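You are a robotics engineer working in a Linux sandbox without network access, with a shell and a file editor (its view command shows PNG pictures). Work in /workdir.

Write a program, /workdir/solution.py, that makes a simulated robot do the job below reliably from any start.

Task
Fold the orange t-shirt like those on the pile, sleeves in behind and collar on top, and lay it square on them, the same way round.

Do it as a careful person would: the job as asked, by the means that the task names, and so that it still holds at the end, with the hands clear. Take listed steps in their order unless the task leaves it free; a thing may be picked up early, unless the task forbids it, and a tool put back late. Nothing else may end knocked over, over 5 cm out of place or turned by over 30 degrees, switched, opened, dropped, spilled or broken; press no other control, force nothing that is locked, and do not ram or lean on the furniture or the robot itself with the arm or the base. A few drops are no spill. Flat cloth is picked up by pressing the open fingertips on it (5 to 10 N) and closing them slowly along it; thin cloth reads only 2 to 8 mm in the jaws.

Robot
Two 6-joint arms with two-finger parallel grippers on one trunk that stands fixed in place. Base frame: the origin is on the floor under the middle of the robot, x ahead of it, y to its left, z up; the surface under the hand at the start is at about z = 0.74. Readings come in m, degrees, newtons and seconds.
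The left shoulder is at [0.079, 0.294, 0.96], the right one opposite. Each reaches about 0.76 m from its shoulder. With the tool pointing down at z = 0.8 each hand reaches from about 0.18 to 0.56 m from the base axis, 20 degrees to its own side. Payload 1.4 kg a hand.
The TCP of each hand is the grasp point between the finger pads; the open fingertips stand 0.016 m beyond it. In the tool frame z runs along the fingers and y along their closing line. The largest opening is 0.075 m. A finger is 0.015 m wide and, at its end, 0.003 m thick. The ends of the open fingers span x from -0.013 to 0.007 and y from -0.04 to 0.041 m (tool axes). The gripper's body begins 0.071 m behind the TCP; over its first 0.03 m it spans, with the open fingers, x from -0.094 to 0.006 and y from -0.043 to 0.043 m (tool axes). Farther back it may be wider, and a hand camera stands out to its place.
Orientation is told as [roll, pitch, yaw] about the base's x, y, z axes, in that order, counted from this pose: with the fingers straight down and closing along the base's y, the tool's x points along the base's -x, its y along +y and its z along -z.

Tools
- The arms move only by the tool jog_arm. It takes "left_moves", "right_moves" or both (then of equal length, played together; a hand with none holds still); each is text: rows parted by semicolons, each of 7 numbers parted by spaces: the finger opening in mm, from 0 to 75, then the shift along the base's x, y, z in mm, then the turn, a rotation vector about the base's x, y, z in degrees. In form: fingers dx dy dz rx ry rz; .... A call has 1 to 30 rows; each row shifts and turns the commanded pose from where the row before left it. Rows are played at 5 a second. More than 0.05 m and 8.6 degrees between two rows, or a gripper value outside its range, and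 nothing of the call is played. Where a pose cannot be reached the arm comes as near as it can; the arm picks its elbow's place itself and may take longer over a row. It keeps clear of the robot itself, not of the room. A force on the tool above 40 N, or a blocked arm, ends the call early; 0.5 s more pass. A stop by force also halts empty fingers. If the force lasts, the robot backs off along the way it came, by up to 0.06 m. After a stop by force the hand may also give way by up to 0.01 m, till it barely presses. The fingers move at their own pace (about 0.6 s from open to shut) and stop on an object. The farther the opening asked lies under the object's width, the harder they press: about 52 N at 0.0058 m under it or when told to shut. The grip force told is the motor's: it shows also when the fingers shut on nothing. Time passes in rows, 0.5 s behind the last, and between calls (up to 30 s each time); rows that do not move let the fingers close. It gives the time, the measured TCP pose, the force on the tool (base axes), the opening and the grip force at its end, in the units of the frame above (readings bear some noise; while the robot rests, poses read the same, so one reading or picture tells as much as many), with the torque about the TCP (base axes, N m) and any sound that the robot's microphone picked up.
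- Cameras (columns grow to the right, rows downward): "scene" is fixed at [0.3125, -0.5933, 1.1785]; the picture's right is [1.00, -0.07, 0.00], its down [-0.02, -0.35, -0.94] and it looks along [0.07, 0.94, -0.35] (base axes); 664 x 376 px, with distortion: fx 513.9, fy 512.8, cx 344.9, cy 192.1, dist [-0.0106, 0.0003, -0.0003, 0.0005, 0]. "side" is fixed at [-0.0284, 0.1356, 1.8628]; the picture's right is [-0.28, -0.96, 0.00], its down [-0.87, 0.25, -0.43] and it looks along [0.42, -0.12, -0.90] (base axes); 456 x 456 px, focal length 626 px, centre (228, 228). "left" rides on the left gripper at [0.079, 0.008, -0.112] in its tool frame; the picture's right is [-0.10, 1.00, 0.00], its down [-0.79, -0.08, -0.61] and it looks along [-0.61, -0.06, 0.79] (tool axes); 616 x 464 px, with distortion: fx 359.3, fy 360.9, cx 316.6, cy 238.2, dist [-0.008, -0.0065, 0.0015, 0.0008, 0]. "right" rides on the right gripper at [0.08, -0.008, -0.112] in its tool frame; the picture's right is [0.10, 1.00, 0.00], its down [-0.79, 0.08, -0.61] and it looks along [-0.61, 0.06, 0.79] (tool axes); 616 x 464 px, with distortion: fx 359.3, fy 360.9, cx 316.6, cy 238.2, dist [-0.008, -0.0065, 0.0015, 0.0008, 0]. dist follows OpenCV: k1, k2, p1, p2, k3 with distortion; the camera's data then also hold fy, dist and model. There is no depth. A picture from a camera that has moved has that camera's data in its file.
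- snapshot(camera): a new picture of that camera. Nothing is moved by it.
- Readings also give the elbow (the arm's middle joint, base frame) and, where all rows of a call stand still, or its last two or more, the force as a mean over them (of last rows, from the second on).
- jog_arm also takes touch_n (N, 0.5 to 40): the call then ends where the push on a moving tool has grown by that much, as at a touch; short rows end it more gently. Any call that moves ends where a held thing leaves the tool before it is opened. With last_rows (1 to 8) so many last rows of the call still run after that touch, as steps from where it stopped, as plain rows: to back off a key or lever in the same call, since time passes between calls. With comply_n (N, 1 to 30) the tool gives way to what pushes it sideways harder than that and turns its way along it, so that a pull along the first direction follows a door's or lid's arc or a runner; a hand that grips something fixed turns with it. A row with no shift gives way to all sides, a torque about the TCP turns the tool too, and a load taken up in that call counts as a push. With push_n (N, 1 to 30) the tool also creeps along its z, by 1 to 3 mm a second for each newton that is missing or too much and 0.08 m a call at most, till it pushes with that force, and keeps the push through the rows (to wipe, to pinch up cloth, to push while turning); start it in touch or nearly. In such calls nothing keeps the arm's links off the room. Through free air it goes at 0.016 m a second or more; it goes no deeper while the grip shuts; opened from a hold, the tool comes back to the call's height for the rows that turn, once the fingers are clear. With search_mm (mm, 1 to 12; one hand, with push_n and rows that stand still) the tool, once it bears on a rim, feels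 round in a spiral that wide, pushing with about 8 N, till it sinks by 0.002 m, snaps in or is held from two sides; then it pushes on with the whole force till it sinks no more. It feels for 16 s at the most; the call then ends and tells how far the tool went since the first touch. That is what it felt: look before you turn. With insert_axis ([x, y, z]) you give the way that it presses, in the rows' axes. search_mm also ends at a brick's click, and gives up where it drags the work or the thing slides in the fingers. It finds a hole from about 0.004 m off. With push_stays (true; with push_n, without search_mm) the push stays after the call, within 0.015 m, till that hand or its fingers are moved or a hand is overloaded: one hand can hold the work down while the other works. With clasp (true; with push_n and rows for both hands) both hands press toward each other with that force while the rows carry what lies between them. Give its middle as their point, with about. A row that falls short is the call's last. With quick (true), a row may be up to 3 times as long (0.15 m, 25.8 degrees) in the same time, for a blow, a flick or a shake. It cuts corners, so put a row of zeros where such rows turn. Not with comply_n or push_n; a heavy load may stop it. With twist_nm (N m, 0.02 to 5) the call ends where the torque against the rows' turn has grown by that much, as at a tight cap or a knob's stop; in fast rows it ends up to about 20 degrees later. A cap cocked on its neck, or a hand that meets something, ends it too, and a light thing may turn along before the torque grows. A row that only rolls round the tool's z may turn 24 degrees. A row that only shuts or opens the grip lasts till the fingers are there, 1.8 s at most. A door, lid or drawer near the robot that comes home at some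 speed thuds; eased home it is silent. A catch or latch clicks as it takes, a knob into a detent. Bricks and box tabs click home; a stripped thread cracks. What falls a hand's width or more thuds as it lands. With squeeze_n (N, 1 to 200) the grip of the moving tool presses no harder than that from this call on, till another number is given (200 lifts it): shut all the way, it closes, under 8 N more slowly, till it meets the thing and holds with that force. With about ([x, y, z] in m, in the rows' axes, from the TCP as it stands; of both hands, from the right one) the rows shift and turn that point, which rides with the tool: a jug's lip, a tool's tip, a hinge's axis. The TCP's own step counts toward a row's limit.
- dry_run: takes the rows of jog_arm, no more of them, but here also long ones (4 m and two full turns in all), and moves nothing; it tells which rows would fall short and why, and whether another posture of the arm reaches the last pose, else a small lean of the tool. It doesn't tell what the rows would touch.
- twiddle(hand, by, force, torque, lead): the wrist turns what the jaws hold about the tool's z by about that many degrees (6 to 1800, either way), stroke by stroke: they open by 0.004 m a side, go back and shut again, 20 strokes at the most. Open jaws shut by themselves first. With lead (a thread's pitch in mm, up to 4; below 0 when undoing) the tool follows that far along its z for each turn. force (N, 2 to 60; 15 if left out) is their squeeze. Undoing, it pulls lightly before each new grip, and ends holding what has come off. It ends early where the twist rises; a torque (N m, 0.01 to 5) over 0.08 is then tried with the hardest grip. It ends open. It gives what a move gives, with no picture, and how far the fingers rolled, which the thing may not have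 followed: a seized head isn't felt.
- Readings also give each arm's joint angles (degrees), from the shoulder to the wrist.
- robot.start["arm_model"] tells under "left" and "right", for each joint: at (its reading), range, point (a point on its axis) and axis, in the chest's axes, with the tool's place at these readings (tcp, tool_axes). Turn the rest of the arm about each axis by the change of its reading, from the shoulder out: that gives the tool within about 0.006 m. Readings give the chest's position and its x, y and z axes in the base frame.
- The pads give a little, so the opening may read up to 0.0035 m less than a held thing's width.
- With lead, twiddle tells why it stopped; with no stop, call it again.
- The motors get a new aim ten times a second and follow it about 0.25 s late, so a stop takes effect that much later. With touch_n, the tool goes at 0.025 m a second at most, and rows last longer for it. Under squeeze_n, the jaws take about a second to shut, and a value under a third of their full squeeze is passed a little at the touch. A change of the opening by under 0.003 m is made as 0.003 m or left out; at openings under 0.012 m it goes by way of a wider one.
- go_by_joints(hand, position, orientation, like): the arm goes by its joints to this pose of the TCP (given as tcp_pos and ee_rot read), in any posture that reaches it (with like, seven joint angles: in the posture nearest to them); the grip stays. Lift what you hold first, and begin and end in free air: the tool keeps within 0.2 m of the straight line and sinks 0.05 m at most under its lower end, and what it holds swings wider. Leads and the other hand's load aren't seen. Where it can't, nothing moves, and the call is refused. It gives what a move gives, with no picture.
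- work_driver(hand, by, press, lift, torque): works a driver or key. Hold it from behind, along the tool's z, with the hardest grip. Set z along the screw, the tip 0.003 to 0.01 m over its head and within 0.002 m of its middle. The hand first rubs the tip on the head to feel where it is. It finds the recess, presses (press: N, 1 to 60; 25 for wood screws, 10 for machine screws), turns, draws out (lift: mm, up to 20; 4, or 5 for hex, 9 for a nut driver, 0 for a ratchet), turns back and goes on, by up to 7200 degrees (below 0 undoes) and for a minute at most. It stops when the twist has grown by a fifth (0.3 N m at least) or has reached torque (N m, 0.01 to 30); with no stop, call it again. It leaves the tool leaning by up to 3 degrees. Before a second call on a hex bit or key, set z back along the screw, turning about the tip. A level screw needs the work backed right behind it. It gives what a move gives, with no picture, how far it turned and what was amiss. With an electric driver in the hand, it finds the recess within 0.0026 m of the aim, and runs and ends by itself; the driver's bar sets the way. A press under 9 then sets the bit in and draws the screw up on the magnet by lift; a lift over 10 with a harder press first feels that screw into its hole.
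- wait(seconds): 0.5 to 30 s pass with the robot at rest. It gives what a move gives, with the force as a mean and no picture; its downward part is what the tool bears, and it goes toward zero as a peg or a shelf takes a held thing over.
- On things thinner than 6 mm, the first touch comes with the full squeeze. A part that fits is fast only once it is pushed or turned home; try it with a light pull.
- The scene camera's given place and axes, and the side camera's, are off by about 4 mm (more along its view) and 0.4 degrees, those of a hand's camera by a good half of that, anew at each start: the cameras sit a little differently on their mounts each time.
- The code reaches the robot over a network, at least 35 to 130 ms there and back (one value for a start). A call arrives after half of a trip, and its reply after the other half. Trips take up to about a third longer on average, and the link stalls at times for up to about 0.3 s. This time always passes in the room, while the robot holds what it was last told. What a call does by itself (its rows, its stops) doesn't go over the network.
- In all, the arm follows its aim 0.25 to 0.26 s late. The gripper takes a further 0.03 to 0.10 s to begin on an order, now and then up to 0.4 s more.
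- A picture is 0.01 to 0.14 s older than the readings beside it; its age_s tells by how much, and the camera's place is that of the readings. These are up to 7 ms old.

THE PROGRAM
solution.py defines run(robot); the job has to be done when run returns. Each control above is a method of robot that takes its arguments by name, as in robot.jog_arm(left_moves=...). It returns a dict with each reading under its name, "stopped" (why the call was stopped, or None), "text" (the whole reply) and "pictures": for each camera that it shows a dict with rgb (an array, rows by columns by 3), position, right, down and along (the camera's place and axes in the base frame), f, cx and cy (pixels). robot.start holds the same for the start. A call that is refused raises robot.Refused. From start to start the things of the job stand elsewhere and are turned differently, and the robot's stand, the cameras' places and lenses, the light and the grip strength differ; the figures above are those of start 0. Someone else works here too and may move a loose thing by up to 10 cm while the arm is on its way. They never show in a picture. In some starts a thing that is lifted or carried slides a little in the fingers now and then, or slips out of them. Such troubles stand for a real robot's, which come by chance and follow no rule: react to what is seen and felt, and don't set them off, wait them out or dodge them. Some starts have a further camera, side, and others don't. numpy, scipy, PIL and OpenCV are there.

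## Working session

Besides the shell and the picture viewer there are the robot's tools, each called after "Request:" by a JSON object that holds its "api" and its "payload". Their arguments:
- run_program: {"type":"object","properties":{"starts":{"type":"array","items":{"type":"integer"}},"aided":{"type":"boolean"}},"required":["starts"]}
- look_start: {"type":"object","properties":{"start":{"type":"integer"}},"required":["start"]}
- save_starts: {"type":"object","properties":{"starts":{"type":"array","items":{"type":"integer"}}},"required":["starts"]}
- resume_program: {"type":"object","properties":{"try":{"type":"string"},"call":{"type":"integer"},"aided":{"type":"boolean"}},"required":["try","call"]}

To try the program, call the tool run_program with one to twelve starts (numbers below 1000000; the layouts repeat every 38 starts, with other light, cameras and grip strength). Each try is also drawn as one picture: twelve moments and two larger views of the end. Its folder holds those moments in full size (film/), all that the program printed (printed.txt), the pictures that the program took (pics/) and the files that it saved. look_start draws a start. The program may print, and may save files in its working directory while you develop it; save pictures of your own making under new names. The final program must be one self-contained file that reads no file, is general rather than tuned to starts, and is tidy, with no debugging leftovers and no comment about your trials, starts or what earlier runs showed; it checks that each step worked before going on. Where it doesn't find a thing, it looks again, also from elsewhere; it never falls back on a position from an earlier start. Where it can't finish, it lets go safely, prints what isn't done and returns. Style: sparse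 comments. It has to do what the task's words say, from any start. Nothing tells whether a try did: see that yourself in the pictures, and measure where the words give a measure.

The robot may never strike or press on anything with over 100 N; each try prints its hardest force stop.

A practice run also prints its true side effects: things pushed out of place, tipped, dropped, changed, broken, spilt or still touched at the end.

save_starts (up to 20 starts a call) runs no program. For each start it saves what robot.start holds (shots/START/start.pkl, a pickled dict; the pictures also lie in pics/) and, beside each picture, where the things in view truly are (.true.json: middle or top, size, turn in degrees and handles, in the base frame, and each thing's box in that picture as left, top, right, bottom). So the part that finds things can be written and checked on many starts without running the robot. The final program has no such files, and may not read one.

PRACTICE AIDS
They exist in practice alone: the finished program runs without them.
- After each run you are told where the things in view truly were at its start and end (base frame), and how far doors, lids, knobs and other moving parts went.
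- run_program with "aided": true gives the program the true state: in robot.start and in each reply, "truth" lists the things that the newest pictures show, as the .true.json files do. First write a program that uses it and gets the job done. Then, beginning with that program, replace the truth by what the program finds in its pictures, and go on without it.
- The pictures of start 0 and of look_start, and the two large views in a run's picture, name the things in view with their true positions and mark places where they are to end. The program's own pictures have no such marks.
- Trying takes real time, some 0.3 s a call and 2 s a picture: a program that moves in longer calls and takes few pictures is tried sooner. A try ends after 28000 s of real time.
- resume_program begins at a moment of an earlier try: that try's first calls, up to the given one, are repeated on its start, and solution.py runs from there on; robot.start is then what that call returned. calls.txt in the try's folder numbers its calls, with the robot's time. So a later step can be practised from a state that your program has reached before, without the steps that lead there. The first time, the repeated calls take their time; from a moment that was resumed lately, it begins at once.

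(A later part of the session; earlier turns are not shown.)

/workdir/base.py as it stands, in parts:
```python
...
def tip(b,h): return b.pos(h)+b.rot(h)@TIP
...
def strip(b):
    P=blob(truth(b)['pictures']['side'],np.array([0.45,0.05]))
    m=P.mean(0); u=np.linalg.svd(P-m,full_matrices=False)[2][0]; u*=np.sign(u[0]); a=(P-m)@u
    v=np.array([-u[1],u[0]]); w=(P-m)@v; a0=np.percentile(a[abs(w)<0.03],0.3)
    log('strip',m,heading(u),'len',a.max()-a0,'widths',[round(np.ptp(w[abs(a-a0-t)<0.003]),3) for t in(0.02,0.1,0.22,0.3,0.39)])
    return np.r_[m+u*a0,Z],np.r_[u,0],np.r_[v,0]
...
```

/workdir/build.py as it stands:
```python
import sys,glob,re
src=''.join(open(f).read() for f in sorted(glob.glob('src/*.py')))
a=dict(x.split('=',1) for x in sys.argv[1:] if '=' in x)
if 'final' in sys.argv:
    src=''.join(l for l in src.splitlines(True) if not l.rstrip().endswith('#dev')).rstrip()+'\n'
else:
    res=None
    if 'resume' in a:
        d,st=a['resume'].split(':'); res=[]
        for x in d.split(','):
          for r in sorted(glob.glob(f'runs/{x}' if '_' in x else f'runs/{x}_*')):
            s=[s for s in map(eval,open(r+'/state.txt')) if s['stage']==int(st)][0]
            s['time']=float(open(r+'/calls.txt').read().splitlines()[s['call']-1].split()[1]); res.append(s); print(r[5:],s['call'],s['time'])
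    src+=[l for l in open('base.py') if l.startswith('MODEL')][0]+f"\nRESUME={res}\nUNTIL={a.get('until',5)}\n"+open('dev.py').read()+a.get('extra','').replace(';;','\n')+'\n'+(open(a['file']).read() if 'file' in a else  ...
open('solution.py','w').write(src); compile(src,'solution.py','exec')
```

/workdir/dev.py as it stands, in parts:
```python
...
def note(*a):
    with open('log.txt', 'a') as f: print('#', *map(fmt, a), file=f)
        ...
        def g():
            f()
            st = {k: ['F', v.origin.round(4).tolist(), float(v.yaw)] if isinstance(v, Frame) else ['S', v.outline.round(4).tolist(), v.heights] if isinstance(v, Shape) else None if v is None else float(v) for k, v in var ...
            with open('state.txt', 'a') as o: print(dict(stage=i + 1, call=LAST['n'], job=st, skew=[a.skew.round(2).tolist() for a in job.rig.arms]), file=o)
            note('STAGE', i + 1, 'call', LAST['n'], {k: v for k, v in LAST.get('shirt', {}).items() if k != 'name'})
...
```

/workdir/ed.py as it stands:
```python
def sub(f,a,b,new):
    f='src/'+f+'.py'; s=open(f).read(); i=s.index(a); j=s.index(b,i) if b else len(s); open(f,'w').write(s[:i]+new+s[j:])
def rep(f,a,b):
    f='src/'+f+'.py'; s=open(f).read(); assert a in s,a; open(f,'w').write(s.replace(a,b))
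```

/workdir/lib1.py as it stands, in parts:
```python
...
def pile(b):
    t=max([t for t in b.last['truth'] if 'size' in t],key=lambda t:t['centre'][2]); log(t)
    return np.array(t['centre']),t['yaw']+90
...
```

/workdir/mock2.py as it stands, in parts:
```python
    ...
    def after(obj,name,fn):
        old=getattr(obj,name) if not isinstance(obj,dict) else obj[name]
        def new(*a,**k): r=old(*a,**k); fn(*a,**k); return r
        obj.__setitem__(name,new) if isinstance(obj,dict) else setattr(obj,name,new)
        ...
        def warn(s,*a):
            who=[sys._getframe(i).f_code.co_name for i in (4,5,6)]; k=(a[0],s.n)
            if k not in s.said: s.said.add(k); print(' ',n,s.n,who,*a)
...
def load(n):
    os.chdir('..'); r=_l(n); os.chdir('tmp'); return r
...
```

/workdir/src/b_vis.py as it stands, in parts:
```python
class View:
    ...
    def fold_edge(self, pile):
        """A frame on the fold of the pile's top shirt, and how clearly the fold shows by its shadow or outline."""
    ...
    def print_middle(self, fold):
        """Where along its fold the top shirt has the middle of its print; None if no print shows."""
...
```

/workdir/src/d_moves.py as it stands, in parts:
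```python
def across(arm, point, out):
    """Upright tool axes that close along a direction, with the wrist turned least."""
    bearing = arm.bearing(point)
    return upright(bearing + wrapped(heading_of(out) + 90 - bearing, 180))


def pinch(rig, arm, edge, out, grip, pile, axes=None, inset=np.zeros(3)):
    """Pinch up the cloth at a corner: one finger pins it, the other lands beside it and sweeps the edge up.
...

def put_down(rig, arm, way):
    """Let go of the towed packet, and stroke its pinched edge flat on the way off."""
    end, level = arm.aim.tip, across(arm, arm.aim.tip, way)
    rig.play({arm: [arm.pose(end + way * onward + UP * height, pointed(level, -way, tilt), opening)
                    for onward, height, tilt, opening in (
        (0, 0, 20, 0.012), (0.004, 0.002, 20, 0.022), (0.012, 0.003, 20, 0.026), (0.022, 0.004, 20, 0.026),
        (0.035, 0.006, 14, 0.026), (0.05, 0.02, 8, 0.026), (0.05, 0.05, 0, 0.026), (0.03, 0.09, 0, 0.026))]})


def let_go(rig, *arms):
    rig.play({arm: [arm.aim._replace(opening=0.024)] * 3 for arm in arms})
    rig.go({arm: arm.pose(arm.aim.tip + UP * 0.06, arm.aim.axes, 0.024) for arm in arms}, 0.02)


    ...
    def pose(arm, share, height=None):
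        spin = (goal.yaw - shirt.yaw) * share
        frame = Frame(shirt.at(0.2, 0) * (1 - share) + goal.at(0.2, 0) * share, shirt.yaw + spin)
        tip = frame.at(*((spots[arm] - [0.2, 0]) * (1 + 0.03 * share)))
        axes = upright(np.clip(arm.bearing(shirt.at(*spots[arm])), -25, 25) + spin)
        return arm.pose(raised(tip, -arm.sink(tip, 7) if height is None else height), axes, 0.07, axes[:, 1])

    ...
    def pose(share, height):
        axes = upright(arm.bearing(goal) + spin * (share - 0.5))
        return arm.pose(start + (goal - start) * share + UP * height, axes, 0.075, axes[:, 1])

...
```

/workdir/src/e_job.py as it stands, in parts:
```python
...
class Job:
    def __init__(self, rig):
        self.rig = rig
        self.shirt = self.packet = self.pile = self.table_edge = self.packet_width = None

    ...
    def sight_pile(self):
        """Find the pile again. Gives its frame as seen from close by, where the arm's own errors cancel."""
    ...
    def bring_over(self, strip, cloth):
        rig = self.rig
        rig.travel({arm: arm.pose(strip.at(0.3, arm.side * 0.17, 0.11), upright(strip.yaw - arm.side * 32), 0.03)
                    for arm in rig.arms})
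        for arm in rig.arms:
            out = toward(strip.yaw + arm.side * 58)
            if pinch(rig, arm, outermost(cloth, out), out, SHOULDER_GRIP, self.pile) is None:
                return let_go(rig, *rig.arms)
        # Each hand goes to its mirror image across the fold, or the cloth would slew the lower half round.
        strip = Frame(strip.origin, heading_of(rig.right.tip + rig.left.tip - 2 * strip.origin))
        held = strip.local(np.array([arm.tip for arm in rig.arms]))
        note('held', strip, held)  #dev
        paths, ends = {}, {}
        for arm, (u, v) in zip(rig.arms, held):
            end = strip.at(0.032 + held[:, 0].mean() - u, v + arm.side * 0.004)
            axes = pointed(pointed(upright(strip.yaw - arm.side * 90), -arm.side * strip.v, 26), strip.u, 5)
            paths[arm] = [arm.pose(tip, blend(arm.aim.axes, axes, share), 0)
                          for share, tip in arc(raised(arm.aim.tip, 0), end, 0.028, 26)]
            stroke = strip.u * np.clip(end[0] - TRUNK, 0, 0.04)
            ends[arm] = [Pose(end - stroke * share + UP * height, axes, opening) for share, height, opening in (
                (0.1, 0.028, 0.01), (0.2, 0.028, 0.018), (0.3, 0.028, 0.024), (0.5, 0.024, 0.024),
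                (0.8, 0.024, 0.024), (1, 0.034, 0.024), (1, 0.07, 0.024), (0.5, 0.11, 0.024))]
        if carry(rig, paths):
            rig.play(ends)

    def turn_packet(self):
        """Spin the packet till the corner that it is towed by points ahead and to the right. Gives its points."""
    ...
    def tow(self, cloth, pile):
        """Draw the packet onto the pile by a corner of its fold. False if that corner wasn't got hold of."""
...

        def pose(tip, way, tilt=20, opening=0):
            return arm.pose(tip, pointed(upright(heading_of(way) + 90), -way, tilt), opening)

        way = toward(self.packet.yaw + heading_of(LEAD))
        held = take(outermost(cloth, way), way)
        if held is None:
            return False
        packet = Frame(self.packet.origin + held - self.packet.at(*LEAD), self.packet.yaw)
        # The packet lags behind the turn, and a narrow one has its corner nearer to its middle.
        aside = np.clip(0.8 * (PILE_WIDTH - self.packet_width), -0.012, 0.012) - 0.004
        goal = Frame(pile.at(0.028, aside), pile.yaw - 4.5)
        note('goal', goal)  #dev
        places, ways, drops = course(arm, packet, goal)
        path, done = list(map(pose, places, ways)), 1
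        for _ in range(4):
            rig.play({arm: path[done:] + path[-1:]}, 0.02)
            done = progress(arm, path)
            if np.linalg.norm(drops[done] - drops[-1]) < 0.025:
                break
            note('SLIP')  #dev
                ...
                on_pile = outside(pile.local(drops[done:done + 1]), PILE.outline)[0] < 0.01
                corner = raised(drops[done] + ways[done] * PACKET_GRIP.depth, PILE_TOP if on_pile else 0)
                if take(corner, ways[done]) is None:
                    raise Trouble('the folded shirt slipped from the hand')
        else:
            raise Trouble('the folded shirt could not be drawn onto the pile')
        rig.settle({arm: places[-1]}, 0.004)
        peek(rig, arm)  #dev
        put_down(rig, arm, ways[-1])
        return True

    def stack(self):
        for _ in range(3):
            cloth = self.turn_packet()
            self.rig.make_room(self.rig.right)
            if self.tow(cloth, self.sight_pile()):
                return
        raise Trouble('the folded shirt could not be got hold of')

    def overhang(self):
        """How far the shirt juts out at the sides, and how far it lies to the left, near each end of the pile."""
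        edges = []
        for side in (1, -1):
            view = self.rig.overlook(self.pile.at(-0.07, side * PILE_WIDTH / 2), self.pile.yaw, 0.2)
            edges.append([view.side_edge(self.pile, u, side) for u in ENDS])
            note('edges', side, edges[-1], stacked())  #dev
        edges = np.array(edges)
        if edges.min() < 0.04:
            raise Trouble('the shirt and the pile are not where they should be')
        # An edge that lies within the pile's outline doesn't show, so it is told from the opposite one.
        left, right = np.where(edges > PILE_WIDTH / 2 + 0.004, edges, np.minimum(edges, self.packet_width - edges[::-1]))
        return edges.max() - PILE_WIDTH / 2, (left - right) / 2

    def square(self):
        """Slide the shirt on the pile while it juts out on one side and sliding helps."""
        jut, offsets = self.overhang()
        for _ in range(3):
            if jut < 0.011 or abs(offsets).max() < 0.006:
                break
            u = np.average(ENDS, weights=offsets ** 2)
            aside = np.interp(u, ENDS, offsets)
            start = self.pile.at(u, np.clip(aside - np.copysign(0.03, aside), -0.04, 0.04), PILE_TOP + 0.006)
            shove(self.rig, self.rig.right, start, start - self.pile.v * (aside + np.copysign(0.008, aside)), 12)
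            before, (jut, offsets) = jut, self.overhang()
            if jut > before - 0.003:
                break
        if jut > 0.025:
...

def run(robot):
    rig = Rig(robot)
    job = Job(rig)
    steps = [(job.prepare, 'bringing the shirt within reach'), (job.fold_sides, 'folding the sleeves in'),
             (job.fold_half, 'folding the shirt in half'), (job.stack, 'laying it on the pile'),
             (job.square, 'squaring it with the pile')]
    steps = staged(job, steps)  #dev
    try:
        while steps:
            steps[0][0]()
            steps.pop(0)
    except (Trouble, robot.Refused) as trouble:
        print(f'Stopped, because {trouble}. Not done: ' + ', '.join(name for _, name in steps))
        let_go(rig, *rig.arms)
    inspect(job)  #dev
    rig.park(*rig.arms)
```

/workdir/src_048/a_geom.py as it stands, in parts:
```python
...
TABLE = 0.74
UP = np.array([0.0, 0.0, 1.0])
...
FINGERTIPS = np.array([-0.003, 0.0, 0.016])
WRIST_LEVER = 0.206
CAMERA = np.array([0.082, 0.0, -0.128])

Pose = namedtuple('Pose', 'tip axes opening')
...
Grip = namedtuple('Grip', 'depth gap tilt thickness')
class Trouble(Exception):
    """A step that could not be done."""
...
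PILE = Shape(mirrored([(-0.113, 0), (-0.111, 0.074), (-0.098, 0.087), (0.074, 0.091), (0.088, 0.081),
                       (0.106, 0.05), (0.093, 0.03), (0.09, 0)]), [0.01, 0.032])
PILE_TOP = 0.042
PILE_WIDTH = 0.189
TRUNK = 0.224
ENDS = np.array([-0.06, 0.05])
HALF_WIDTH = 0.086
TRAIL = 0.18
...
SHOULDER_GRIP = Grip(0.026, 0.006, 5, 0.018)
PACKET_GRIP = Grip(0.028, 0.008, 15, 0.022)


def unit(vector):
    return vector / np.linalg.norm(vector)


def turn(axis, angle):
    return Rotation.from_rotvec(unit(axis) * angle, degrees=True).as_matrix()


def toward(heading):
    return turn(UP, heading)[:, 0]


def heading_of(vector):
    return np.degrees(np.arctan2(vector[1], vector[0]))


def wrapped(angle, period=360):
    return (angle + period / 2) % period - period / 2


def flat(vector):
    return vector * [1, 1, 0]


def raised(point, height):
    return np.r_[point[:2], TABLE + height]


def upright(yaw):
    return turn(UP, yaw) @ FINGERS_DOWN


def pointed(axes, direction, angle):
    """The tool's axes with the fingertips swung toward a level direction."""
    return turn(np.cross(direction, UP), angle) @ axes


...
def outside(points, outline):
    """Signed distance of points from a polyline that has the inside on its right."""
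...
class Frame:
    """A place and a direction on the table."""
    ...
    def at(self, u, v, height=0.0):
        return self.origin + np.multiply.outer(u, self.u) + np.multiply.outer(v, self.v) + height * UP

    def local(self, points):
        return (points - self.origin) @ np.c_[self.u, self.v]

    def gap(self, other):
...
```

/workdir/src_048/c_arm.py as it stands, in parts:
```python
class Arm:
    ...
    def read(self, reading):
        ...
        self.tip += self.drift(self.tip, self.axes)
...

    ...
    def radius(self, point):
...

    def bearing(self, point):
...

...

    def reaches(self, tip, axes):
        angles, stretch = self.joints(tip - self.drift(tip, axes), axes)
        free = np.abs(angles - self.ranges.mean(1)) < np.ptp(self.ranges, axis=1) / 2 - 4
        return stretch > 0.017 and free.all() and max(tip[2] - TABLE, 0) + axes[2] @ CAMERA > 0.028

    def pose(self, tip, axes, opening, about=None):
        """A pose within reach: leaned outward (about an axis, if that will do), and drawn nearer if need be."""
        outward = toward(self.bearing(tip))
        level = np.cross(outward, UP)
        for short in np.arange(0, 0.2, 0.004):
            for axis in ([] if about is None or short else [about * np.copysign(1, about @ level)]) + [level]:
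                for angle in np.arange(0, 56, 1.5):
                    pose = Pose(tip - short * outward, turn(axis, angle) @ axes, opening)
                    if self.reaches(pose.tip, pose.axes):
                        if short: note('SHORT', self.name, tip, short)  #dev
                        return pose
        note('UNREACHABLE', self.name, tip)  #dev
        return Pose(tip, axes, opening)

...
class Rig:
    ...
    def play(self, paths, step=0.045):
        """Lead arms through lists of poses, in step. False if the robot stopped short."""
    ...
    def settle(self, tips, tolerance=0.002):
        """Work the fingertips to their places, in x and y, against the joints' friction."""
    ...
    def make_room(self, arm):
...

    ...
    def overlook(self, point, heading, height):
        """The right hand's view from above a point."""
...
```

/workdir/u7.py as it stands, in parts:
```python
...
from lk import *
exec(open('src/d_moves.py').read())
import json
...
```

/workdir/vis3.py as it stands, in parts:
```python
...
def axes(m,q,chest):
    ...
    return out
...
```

View /workdir/tmp/s.png

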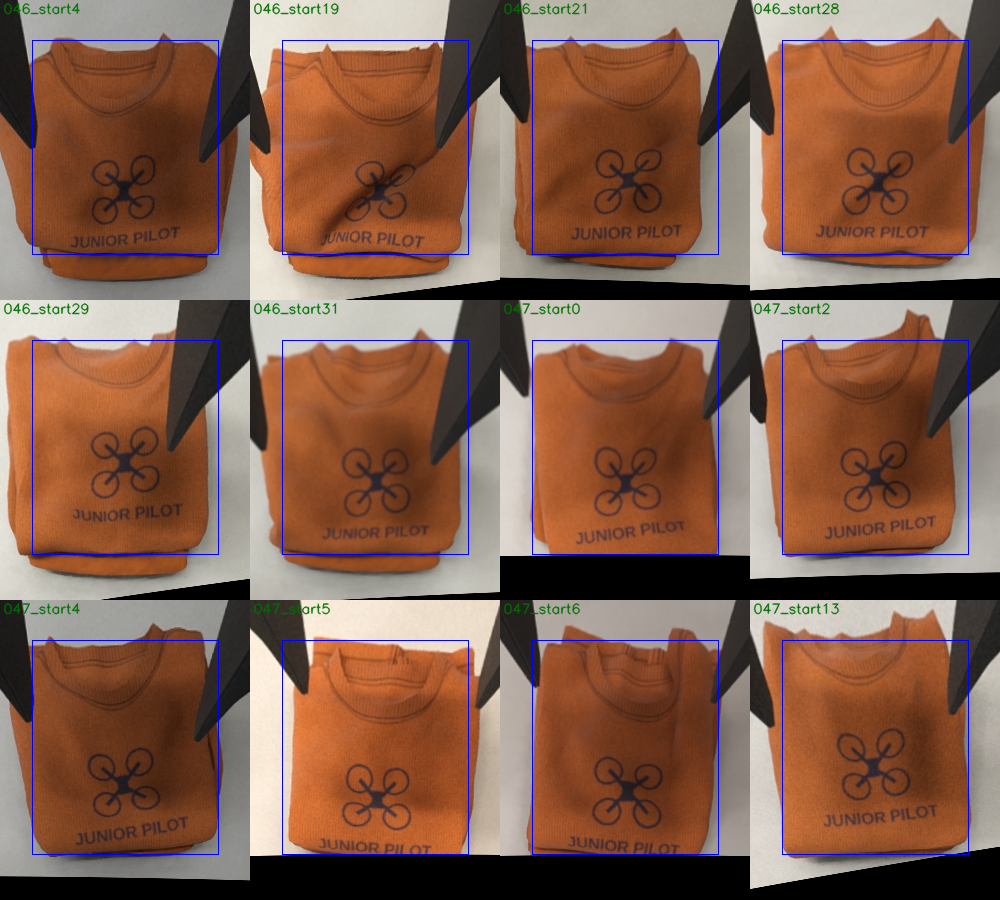

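```bash
cd /workdir && python3 - <<'E'
from ed import *
rep('a_geom',"ENDS = np.array([-0.06, 0.05])\n","HALF_LENGTH = 0.104\n")
rep('a_geom',"WRIST_LEVER = 0.206\n","WRIST_LEVER = 0.206\nWRIST_ROOM = 0.168\n")
rep('c_arm',"""    def reaches(self, tip, axes):
""","""    def cramped(self, tip, axes):
        return self.radius(tip + axes @ self.to_wrist) < WRIST_ROOM

    def reaches(self, tip, axes):
""")
rep('c_arm',"        return stretch > 0.017 and free.all() and max(tip[2] - TABLE, 0) + axes[2] @ CAMERA > 0.028\n",
"""        clear = max(tip[2] - TABLE, 0) + axes[2] @ CAMERA > 0.028 and not self.cramped(tip, axes)
        return stretch > 0.017 and free.all() and clear
""")
rep('c_arm',"""        \"\"\"A pose within reach: leaned outward (about an axis, if that will do), and drawn nearer if need be.\"\"\"
        outward = toward(self.bearing(tip))
""","""        \"\"\"A pose within reach: leaned (about an axis, if that will do), and falling short if need be.\"\"\"
        outward = toward(self.bearing(tip))
        if self.cramped(tip, axes):
            note('CRAMPED', self.name, tip)  #dev
            outward, about = -outward, None
""")
sub('d_moves',"def put_down(","def let_go(","")
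s=open('src/d_moves.py').read().rstrip()+'''


def put_down(rig, arm, level, way):
    """Let go of a towed packet, and stroke its pinched edge flat on the way off."""
    end = arm.aim.tip
    rig.play({arm: [arm.pose(end + way * onward + UP * height, pointed(level, -way, tilt), opening)
                    for onward, height, tilt, opening in PUT_DOWN]})


def draw_back(rig, arm, packet, goal, pile):
    """Pull a packet on the pile by the point of its fold that both shifts and turns it to its goal.

    False if there is no room for a finger before the fold.
    """
    shift, spin = packet.local(goal.origin), 0.8 * wrapped(goal.yaw - packet.yaw)
    lever, gyration = HALF_LENGTH - PACKET_GRIP.depth, 0.085
    aside = (lever * shift[1] + gyration ** 2 * np.radians(spin)) / max(-shift[0], 0.008)
    edge = packet.at(-HALF_LENGTH, np.clip(aside, -0.065, 0.065), PILE_TOP)
    note('pull', shift, spin, aside, pile.local(edge))  #dev
    if outside(pile.local(edge[None]), PILE.outline)[0] > -0.012:
        return False
    level = across(arm, edge, -packet.u)
    held = pinch(rig, arm, edge, -packet.u, PACKET_GRIP, pile, level)
    if held is not None:
        pull = flat(Frame(goal.origin, packet.yaw + spin).at(*packet.local(held)) - held)
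        start, level = raised(arm.tip, PILE_TOP + 0.016), turn(UP, spin) @ level
        end = start + pull + 0.01 * unit(pull)
        rig.play({arm: [arm.pose(tip, pointed(level, goal.u, 20), 0) for tip in (start, end)]}, 0.005)
        rig.settle({arm: end}, 0.003)
        put_down(rig, arm, level, -goal.u)
    return True


'''
open('src/d_moves.py','w').write(s)
rep('a_geom',"PACKET_GRIP = Grip(0.028, 0.008, 15, 0.022)\n","""PACKET_GRIP = Grip(0.028, 0.008, 15, 0.022)
PUT_DOWN = [(0, 0, 20, 0.012), (0.004, 0.002, 20, 0.022), (0.012, 0.003, 20, 0.026), (0.022, 0.004, 20, 0.026),
            (0.035, 0.006, 14, 0.026), (0.05, 0.02, 8, 0.026), (0.05, 0.05, 0, 0.026), (0.03, 0.09, 0, 0.026)]
""")
rep('e_job',"put_down(rig, arm, ways[-1])","put_down(rig, arm, upright(heading_of(ways[-1]) + 90), ways[-1])")
rep('e_job',"""        def pose(tip, way, tilt=20, opening=0):
            return arm.pose(tip, pointed(upright(heading_of(way) + 90), -way, tilt), opening)
""","""        def pose(tip, way):
            return arm.pose(tip, pointed(upright(heading_of(way) + 90), -way, 20), 0)
""")
rep('e_job',"""        # The packet lags behind the turn, and a narrow one has its corner nearer to its middle.
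        aside = np.clip(0.8 * (PILE_WIDTH - self.packet_width), -0.012, 0.012) - 0.004
        goal = Frame(pile.at(0.028, aside), pile.yaw - 4.5)
""","""        # It lags behind the turn, and is laid down a little short, since it can only be pulled square.
        aside = np.clip(0.8 * (PILE_WIDTH - self.packet_width), -0.012, 0.012)
        goal = Frame(pile.at(0.022, aside), pile.yaw - 3.3)
""")
sub('e_job',"    def stack(self):","def run(robot):",'''    def stack(self):
        for _ in range(3):
            cloth = self.turn_packet()
            self.rig.make_room(self.rig.right)
            self.near_pile = self.sight_pile()
            if self.tow(cloth, self.near_pile):
                return
        raise Trouble('the folded shirt could not be got hold of')

    def top_shirt(self):
        """The frame of the shirt that lies on the pile, carried over to the pile as seen from close by."""
        for aside in (0, 0.05, -0.05):
            view = self.rig.overlook(self.pile.at(-0.095, aside), self.pile.yaw, 0.21)
            fold, clearness = view.fold_edge(self.pile)
            middle = view.print_middle(fold)
            note('print', clearness, self.pile.local(fold.at(HALF_LENGTH, middle or 0)), fold.yaw - self.pile.yaw)  #dev
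            if clearness > 0.05 and middle is not None:
                return Frame(self.near_pile.at(*self.pile.local(fold.at(HALF_LENGTH, middle))),
                             self.near_pile.yaw + fold.yaw - self.pile.yaw)
        raise Trouble('the shirt was not found on the pile')

    def square(self):
        goal = Frame(self.near_pile.at(-0.004, -0.002), self.near_pile.yaw)
        packet = self.top_shirt()
        for limits in ((0.009, 3.5), (0.015, 7), (0.02, 9)):
            if np.less(packet.gap(goal), limits).all():
                return
            if not draw_back(self.rig, self.rig.right, packet, goal, self.near_pile):
                break
            packet = self.top_shirt()
        if not np.less(packet.gap(goal), (0.025, 10)).all():
            raise Trouble('the shirt does not lie square on the pile')


''')
rep('e_job',"self.shirt = self.packet = self.pile = self.table_edge = self.packet_width = None","self.shirt = self.packet = self.pile = self.near_pile = self.table_edge = self.packet_width = None")
rep('e_job',"end = strip.at(0.032 + held","end = strip.at(0.026 + held")
E
cat mock2.py; grep -n "shove" src/*.py
```

```text
import sys,os,numpy as np,cv2,time
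from scipy.spatial.transform import Rotation as Rot
import base
from vis0 import load,frame,proj
src=open('solution.py').read()
MOUNT={'left':([0.079,0.008,-0.112],[[-0.10,1,0],[-0.79,-0.08,-0.61],[-0.61,-0.06,0.79]]),'right':([0.08,-0.008,-0.112],[[0.10,1,0],[-0.79,0.08,-0.61],[-0.61,0.06,0.79]])}
def one(n):
    g={}; exec(compile(src,'solution.py','exec'),g); F=g['Frame']
    d,sh,p=load(n); o,u,v=frame(sh)
    W=dict(f=F(o,g['heading_of'](u)),o=g['SHIRT'].outline.copy(),pile=F(np.array(p[0]['centre']),p[0]['yaw']+90) if p else F(np.array([0.44,-0.45,0]),5),h=0.003)
    def after(obj,name,fn):
        old=getattr(obj,name) if not isinstance(obj,dict) else obj[name]
        def new(*a,**k): r=old(*a,**k); fn(*a,**k); return r
        obj.__setitem__(name,new) if isinstance(obj,dict) else setattr(obj,name,new)
    after(g,'drag',lambda rig,s,goal:W.update(f=goal))
    def hem(job,arm,c=None): m=(W['o'][:,0]<0.1)&(W['o'][:,1]*arm.side>0.09); W['o'][m,1]=0.09*arm.side
    def sl(job,arm,c,e): m=(W['o'][:,1]*arm.side>0.09); W['o'][m,1]=0.092*arm.side; W['o'][m,0]=np.minimum(W['o'][m,0]*1.06,0.428)
    after(g['Job'],'fold_hem',hem); after(g['Job'],'fold_in',sl)
    after(g['Job'],'bring_over',lambda *a:W.update(f=F(W['f'].at(0.11,0),180+W['f'].yaw),o=np.array([(-.11,-.095),(-.11,.095),(.11,.088),(.11,-.088)]),h=0.012))
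    def sv(rig,arm,a,b,force,spin=0): W['f']=F(W['f'].origin+b-a,W['f'].yaw+spin*0.88)
    after(g,'shove',sv); after(g['Job'],'tow',lambda *a:W.update(f=W['pile'],h=0.05))
    class Mock:
        class Refused(Exception): pass
        def __init__(s):
            s.start=d; s.st=dict(d); s.K=base.reachers(s); s.t=0; s.n=0; s.pics=0; s.said=set()
            s.p={h:np.array(d[h+'_tcp_pos']) for h in('left','right')}; s.R={h:base.eul(d[h+'_ee_rot']) for h in s.p}
        def warn(s,*a):
            who=[sys._getframe(i).f_code.co_name for i in (4,5,6)]; k=(a[0],s.n)
            if k not in s.said: s.said.add(k); print(' ',n,s.n,who,*a)
        def jog_arm(s,**kw):
            s.n+=1
            for h in s.p:
                if h+'_moves' not in kw: continue
                rows=kw[h+'_moves'].split(';'); assert len(rows)<=30
                for i,r in enumerate(rows):
                    r=np.array(r.split(),float); assert np.linalg.norm(r[1:4])<=50.0 and np.linalg.norm(r[4:])<=8.6,(s.n,i,r)
                    s.p[h]=s.p[h]+r[1:4]/1000; s.R[h]=Rot.from_rotvec(r[4:],degrees=True).as_matrix()@s.R[h]
                    sl=s.K[h].slack(s.p[h],s.R[h])
                    if sl<0: s.warn('slack',h,i,round(sl,1),s.p[h].round(3),s.K[h].joints(s.p[h],s.R[h])[0].round())
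                    c=s.p[h]+s.R[h]@[0.08,0,-0.112]; over=np.abs(W['pile'].local(c)).max()<0.14
                    if (c[0]<0.12 and c[2]<0.9) or (c[0]<0.17 and c[2]<0.865) or c[2]<(0.815 if over else 0.765): s.warn('camera',h,i,c.round(3))
                    s.st[h+'_width']=max(r[0]/1000,0.003)
                s.st[h+'_tcp_pos']=list(s.p[h].round(4)); s.st[h+'_ee_rot']=list(Rot.from_matrix(s.R[h]@base.R0).as_euler('xyz',degrees=True).round(1))
            s.t+=len(rows)*0.2+0.6; s.st['time_s']=round(s.t,1)
            return dict(s.st,text='')
        def snapshot(s,camera):
            s.n+=1; s.pics+=1; c=dict(d['pictures'][camera])
            if camera in MOUNT:
                A=Rot.from_matrix(np.array(MOUNT[camera][1])).as_matrix()@s.R[camera].T
                c.update(position=s.p[camera]+s.R[camera]@MOUNT[camera][0],right=A[0],down=A[1],along=A[2])
                H,Wd=c['rgb'].shape[:2]; x,y=np.meshgrid((np.arange(Wd)-c['cx'])/c['f'],(np.arange(H)-c['cy'])/c['fy']); c['dist']=[0]*5
                ray=np.stack([x,y,x*0+1],-1)@A; im=np.full((H,Wd,3),200,np.uint8)
                for f,o,h in [(W['pile'],g['PILE'].outline,z) for z in(0.01,0.02,0.032)]+[(W['f'],W['o'],W['h'])]:
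                    P=c['position']+ray*((0.74+h-c['position'][2])/np.minimum(ray[...,2],-1e-3))[...,None]; L=(f.local(P)*1000+600).astype(np.float32)
                    m=np.zeros((1200,1200),np.uint8); cv2.fillPoly(m,[(o*1000+600).astype(np.int32)],1)
                    im[cv2.remap(m,L[...,0],L[...,1],cv2.INTER_NEAREST)>0]=(200,100,40)
                c['rgb']=im
            return dict(pictures={camera:c})
    m=Mock(); t0=time.time(); g['run'](m); print(n,'sim',round(m.t),'calls',m.n,'pics',m.pics,'cpu',round(time.time()-t0),[l[2:-1] for l in open('log.txt') if l.startswith(('# plan','# UNR','# Trace'))])
    os.rename('log.txt','mocklog.txt')
os.chdir('tmp'); _l=load
def load(n):
    os.chdir('..'); r=_l(n); os.chdir('tmp'); return r
for n in (sys.argv[1:] or range(38)): one(int(n))
src/d_moves.py:132:def shove(rig, arm, start, goal, force, spin=0):
src/d_moves.py:147:    note('shove', goal - start, end - arm.tip)  #dev
src/e_job.py:190:                shove(rig, rig.right if aside < 0 else rig.left, frame.at(0.05, 0), frame.at(0.05, -0.7 * aside), 7)
src/e_job.py:230:            shove(rig, rig.right, self.packet.origin, goal.origin, 7, wrapped(goal.yaw - self.packet.yaw) / 0.85)
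```

```bash
cd /workdir && python3 - <<'E'
s=open('mock2.py').read()
s=s.replace("after(g['Job'],'tow',lambda *a:W.update(f=W['pile'],h=0.05))","""E=float(os.environ.get('E',-6)); after(g['Job'],'tow',lambda *a:W.update(f=F(W['pile'].at(0.018-0.0015*E,0.0015*E),W['pile'].yaw+E),h=0.05))
    after(g,'draw_back',lambda *a:W.update(f=F(W['pile'].at(-0.004,0),W['pile'].yaw))); g['View'].fold_edge=lambda s,p:(F(W['f'].at(-0.104,0),W['f'].yaw),0.3); g['View'].print_middle=lambda s,f:0""")
s=s.replace("if l.startswith(('# plan','# UNR','# Trace'))])","if l.startswith(('# plan','# UNR','# Trace'))],{k:open('log.txt').read().count(k) for k in ('CRAMPED','SHORT')})")
s=s.replace("""                    if (c[0]<0.12 and c[2]<0.9) or""","""                    wr=s.p[h]-s.R[h][:,2]*0.19
                    if np.hypot(wr[0]-0.06,abs(wr[1])-0.3)<0.16: s.warn('wrist',h,i,wr.round(3))
                    if 0 and (c[0]<0.12 and c[2]<0.9) or 0 and""")
s=s.replace("open('log.txt')","open(os.path.abspath('log.txt'))")
s=s.replace("os.chdir('tmp'); _l=load","SUB='tmp/m%d'%os.getpid(); os.makedirs(SUB); os.chdir(SUB); _l=load").replace("os.chdir('..'); r=_l(n); os.chdir('tmp')","os.chdir('../..'); r=_l(n); os.chdir(SUB)")
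open('mock2.py','w').write(s)
E
python3 build.py; nproc; (for a in "27 35 21" "0 8 37" "6 15 25" "1 14 36"; do OMP_NUM_THREADS=1 python3 mock2.py $a > "tmp/mo_$a.txt" 2>&1 & done; wait); cat tmp/mo_*; rm tmp/mo_*
```

```text
2
  0 83 ['go', 'pinch', 'bring_over'] camera right 9 [ 0.531 -0.166  0.762]
  0 85 ['pinch', 'bring_over', 'new'] camera right 0 [ 0.53  -0.165  0.762]
0 sim 228 calls 142 pics 51 cpu 9 [] {'CRAMPED': 0, 'SHORT': 0}
  8 83 ['go', 'pinch', 'bring_over'] camera right 9 [ 0.532 -0.166  0.762]
  8 85 ['pinch', 'bring_over', 'new'] camera right 0 [ 0.531 -0.164  0.762]
8 sim 232 calls 143 pics 51 cpu 11 [] {'CRAMPED': 0, 'SHORT': 0}
  37 37 ['go', 'pinch', 'fold_in'] camera right 3 [ 0.49  -0.19   0.813]
  37 39 ['pinch', 'fold_in', 'new'] camera right 0 [ 0.488 -0.189  0.798]
  37 92 ['go', 'pinch', 'bring_over'] camera right 6 [ 0.554 -0.148  0.761]
  37 94 ['pinch', 'bring_over', 'new'] camera right 0 [ 0.55  -0.147  0.747]
  37 99 ['go', 'pinch', 'bring_over'] camera left 6 [0.558 0.182 0.764]
  37 101 ['pinch', 'bring_over', 'new'] camera left 0 [0.554 0.182 0.75 ]
37 sim 245 calls 151 pics 53 cpu 8 [] {'CRAMPED': 0, 'SHORT': 12}
  1 92 ['go', 'pinch', 'bring_over'] camera right 7 [ 0.541 -0.156  0.764]
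  1 94 ['pinch', 'bring_over', 'new'] camera right 0 [ 0.539 -0.155  0.754]
  1 101 ['pinch', 'bring_over', 'new'] camera left 5 [0.523 0.182 0.765]
1 sim 245 calls 151 pics 53 cpu 11 [] {'CRAMPED': 0, 'SHORT': 0}
  14 83 ['go', 'pinch', 'bring_over'] camera right 9 [ 0.531 -0.165  0.762]
  14 85 ['pinch', 'bring_over', 'new'] camera right 0 [ 0.53  -0.164  0.762]
14 sim 226 calls 142 pics 51 cpu 9 [] {'CRAMPED': 0, 'SHORT': 0}
  36 83 ['go', 'pinch', 'bring_over'] camera right 9 [ 0.531 -0.165  0.762]
  36 85 ['pinch', 'bring_over', 'new'] camera right 0 [ 0.53  -0.163  0.762]
36 sim 227 calls 142 pics 51 cpu 9 [] {'CRAMPED': 0, 'SHORT': 0}
  27 83 ['go', 'pinch', 'bring_over'] camera right 9 [ 0.531 -0.165  0.762]
  27 85 ['pinch', 'bring_over', 'new'] camera right 0 [ 0.53  -0.164  0.762]
27 sim 227 calls 142 pics 51 cpu 8 [] {'CRAMPED': 0, 'SHORT': 0}
  35 83 ['go', 'pinch', 'bring_over'] camera right 9 [ 0.532 -0.167  0.762]
  35 85 ['pinch', 'bring_over', 'new'] camera right 0 [ 0.531 -0.166  0.762]
35 sim 223 calls 142 pics 51 cpu 9 [] {'CRAMPED': 0, 'SHORT': 0}
  21 83 ['go', 'pinch', 'bring_over'] camera right 9 [ 0.531 -0.165  0.762]
  21 85 ['pinch', 'bring_over', 'new'] camera right 0 [ 0.53  -0.164  0.762]
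  21 133 ['put_down', 'draw_back', 'new'] wrist right 2 [ 0.167 -0.415  0.995]
21 sim 227 calls 142 pics 51 cpu 8 [] {'CRAMPED': 0, 'SHORT': 0}
  6 83 ['go', 'pinch', 'bring_over'] camera right 9 [ 0.53  -0.166  0.762]
  6 85 ['pinch', 'bring_over', 'new'] camera right 0 [ 0.529 -0.164  0.762]
6 sim 236 calls 143 pics 51 cpu 13 [] {'CRAMPED': 0, 'SHORT': 15}
  15 83 ['go', 'pinch', 'bring_over'] camera right 9 [ 0.532 -0.166  0.762]
  15 85 ['pinch', 'bring_over', 'new'] camera right 0 [ 0.531 -0.164  0.762]
  15 133 ['put_down', 'draw_back', 'new'] wrist right 3 [ 0.216 -0.326  0.996]
15 sim 227 calls 142 pics 51 cpu 10 [] {'CRAMPED': 0, 'SHORT': 0}
  25 83 ['go', 'pinch', 'bring_over'] camera right 9 [ 0.531 -0.165  0.762]
  25 85 ['pinch', 'bring_over', 'new'] camera right 0 [ 0.53  -0.164  0.762]
  25 132 ['draw_back', 'new', 'square'] wrist right 12 [ 0.197 -0.379  0.992]
  25 133 ['put_down', 'draw_back', 'new'] wrist right 0 [ 0.197 -0.379  0.992]
25 sim 226 calls 142 pics 51 cpu 7 [] {'CRAMPED': 0, 'SHORT': 0}
```

```bash
cd /workdir && python3 - <<'E'
from ed import *
rep('c_arm',"self.radius(tip + axes @ self.to_wrist) < WRIST_ROOM","self.radius(tip - WRIST_LEVER * axes[:, 2]) < WRIST_ROOM")
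s=open('mock2.py').read()
s=s.replace("F(np.array([0.44,-0.45,0]),5)","F(np.array([0.297,-0.485,0]),4)").replace("c[2]<(0.815 if over else 0.765)","c[2]<(0.79 if over else 0.745)")
open('mock2.py','w').write(s)
E
python3 build.py; (for a in "27 35 21 1" "0 15 25 37"; do OMP_NUM_THREADS=1 python3 mock2.py $a > "tmp/mo_$a.txt" 2>&1 & done; wait); cat tmp/mo_*; rm tmp/mo_*;  (for a in "27 35 21" "0 15 25"; do E=4 OMP_NUM_THREADS=1 python3 mock2.py $a > "tmp/mo_$a.txt" 2>&1 & done; wait); cat tmp/mo_*; rm tmp/mo_*
```

```text
0 sim 228 calls 142 pics 51 cpu 5 [] {'CRAMPED': 0, 'SHORT': 0}
15 sim 227 calls 142 pics 51 cpu 4 [] {'CRAMPED': 2, 'SHORT': 0}
25 sim 226 calls 142 pics 51 cpu 4 [] {'CRAMPED': 7, 'SHORT': 0}
37 sim 245 calls 151 pics 53 cpu 6 [] {'CRAMPED': 0, 'SHORT': 12}
27 sim 227 calls 142 pics 51 cpu 4 [] {'CRAMPED': 0, 'SHORT': 0}
35 sim 223 calls 142 pics 51 cpu 4 [] {'CRAMPED': 0, 'SHORT': 0}
21 sim 227 calls 142 pics 51 cpu 5 [] {'CRAMPED': 5, 'SHORT': 0}
1 sim 245 calls 151 pics 53 cpu 5 [] {'CRAMPED': 0, 'SHORT': 0}
0 sim 228 calls 142 pics 51 cpu 5 [] {'CRAMPED': 0, 'SHORT': 0}
15 sim 226 calls 142 pics 51 cpu 5 [] {'CRAMPED': 1, 'SHORT': 0}
25 sim 225 calls 142 pics 51 cpu 5 [] {'CRAMPED': 0, 'SHORT': 0}
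27 sim 226 calls 142 pics 51 cpu 5 [] {'CRAMPED': 0, 'SHORT': 0}
35 sim 223 calls 142 pics 51 cpu 5 [] {'CRAMPED': 0, 'SHORT': 0}
21 sim 227 calls 142 pics 51 cpu 5 [] {'CRAMPED': 0, 'SHORT': 0}
```

```bash
cd /workdir && rm -rf tmp/m[0-9]*; python3 mock2.py 27; grep -A22 "STAGE 4" tmp/m[0-9]*/mocklog.txt | cut -c1-150; grep -n "^MODEL" base.py | cut -c1-100;  python3 -c "
from vis0 import load
for n in (27,35,25,21): print(n,[x['centre'] for x in load(n)[2]])"
```

```text
27 sim 227 calls 142 pics 51 cpu 5 [] {'CRAMPED': 0, 'SHORT': 0}
# STAGE 4 call 123 {}
124 196.8 travel overlook r [0.202 -0.492 0.950] err [0 0 0] [0 0 4] F [ 0 -1  0] w 0.075
# print 0.300 [0.027 -0.009] -6.028
# pull [-0.032 0.004] 4.822 0.028 [-0.073 0.030]
126 200.4 travel pinch r [0.232 -0.461 0.832] err [0 0 0] [ 15   0 -92] F [ 0 -1  0] w 0.037270000000000005
127 201.4 go pinch r [0.232 -0.461 0.816] err [0 0 0] [ 15   0 -92] F [ 0 -1  0] w 0.037270000000000005
128 203.8 go pinch r [0.231 -0.461 0.779] err [0 0 0] [ 15   0 -92] F [ 0 -1  0] w 0.037270000000000005
130 206.4 pinch draw_back r [0.249 -0.461 0.774] err [0 0 0] [ 15   0 -92] F [ 0 -1  0] w 0.003
131 207.2 pinch draw_back r [0.250 -0.461 0.782] err [0 0 0] [ 15   0 -92] F [ 0 -1  0] w 0.003
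132 210.4 draw_back new r [0.206 -0.463 0.798] err [0 0 0] [ 20   0 -87] F [ 0 -1  0] w 0.003
133 212.6 put_down draw_back r [0.176 -0.466 0.888] err [0 0 0] [  0   0 -87] F [ 0 -1  0] w 0.026
134 216.0 travel overlook r [0.202 -0.492 0.950] err [0 0 0] [0 0 4] F [ 0 -1  0] w 0.075
# print 0.300 [-0.004 -0.000] -0.028
# STAGE 5 call 135 {}
136 217.4 travel overlook r [0.227 -0.490 0.950] err [0 0 0] [0 0 4] F [ 0 -1  0] w 0.075
138 219.6 travel inspect r [0.265 -0.597 0.910] err [0 0 0] [ 0  0 37] F [ 0 -1  0] w 0.075
140 223.4 travel inspect r [0.249 -0.378 0.910] err [0 0 0] [  0   0 -61] F [ 0 -1  0] w 0.075
# END None None
142 226.8 travel park r [0.320 -0.360 0.930] err [0 0 0] [ 0  0 30] F [ 0 -1  0] w 0.003
142 226.8 travel park l [0.320 0.360 0.930] err [0 0 0] [  0   0 -30] F [0 0 0] w 0.003
158:MODEL={'left': {'at': [12.52, 8.57, 0.0, 101.93, 69.18, 90.13, 12.17], 'range': [[-148.0, 173.0]
27 [[0.297, -0.485, 0.771], [0.309, -0.479, 0.75]]
35 [[0.351, -0.38, 0.771], [0.357, -0.375, 0.75]]
25 [[0.356, -0.413, 0.771], [0.366, -0.411, 0.75]]
21 [[0.333, -0.47, 0.771], [0.343, -0.474, 0.75]]
```

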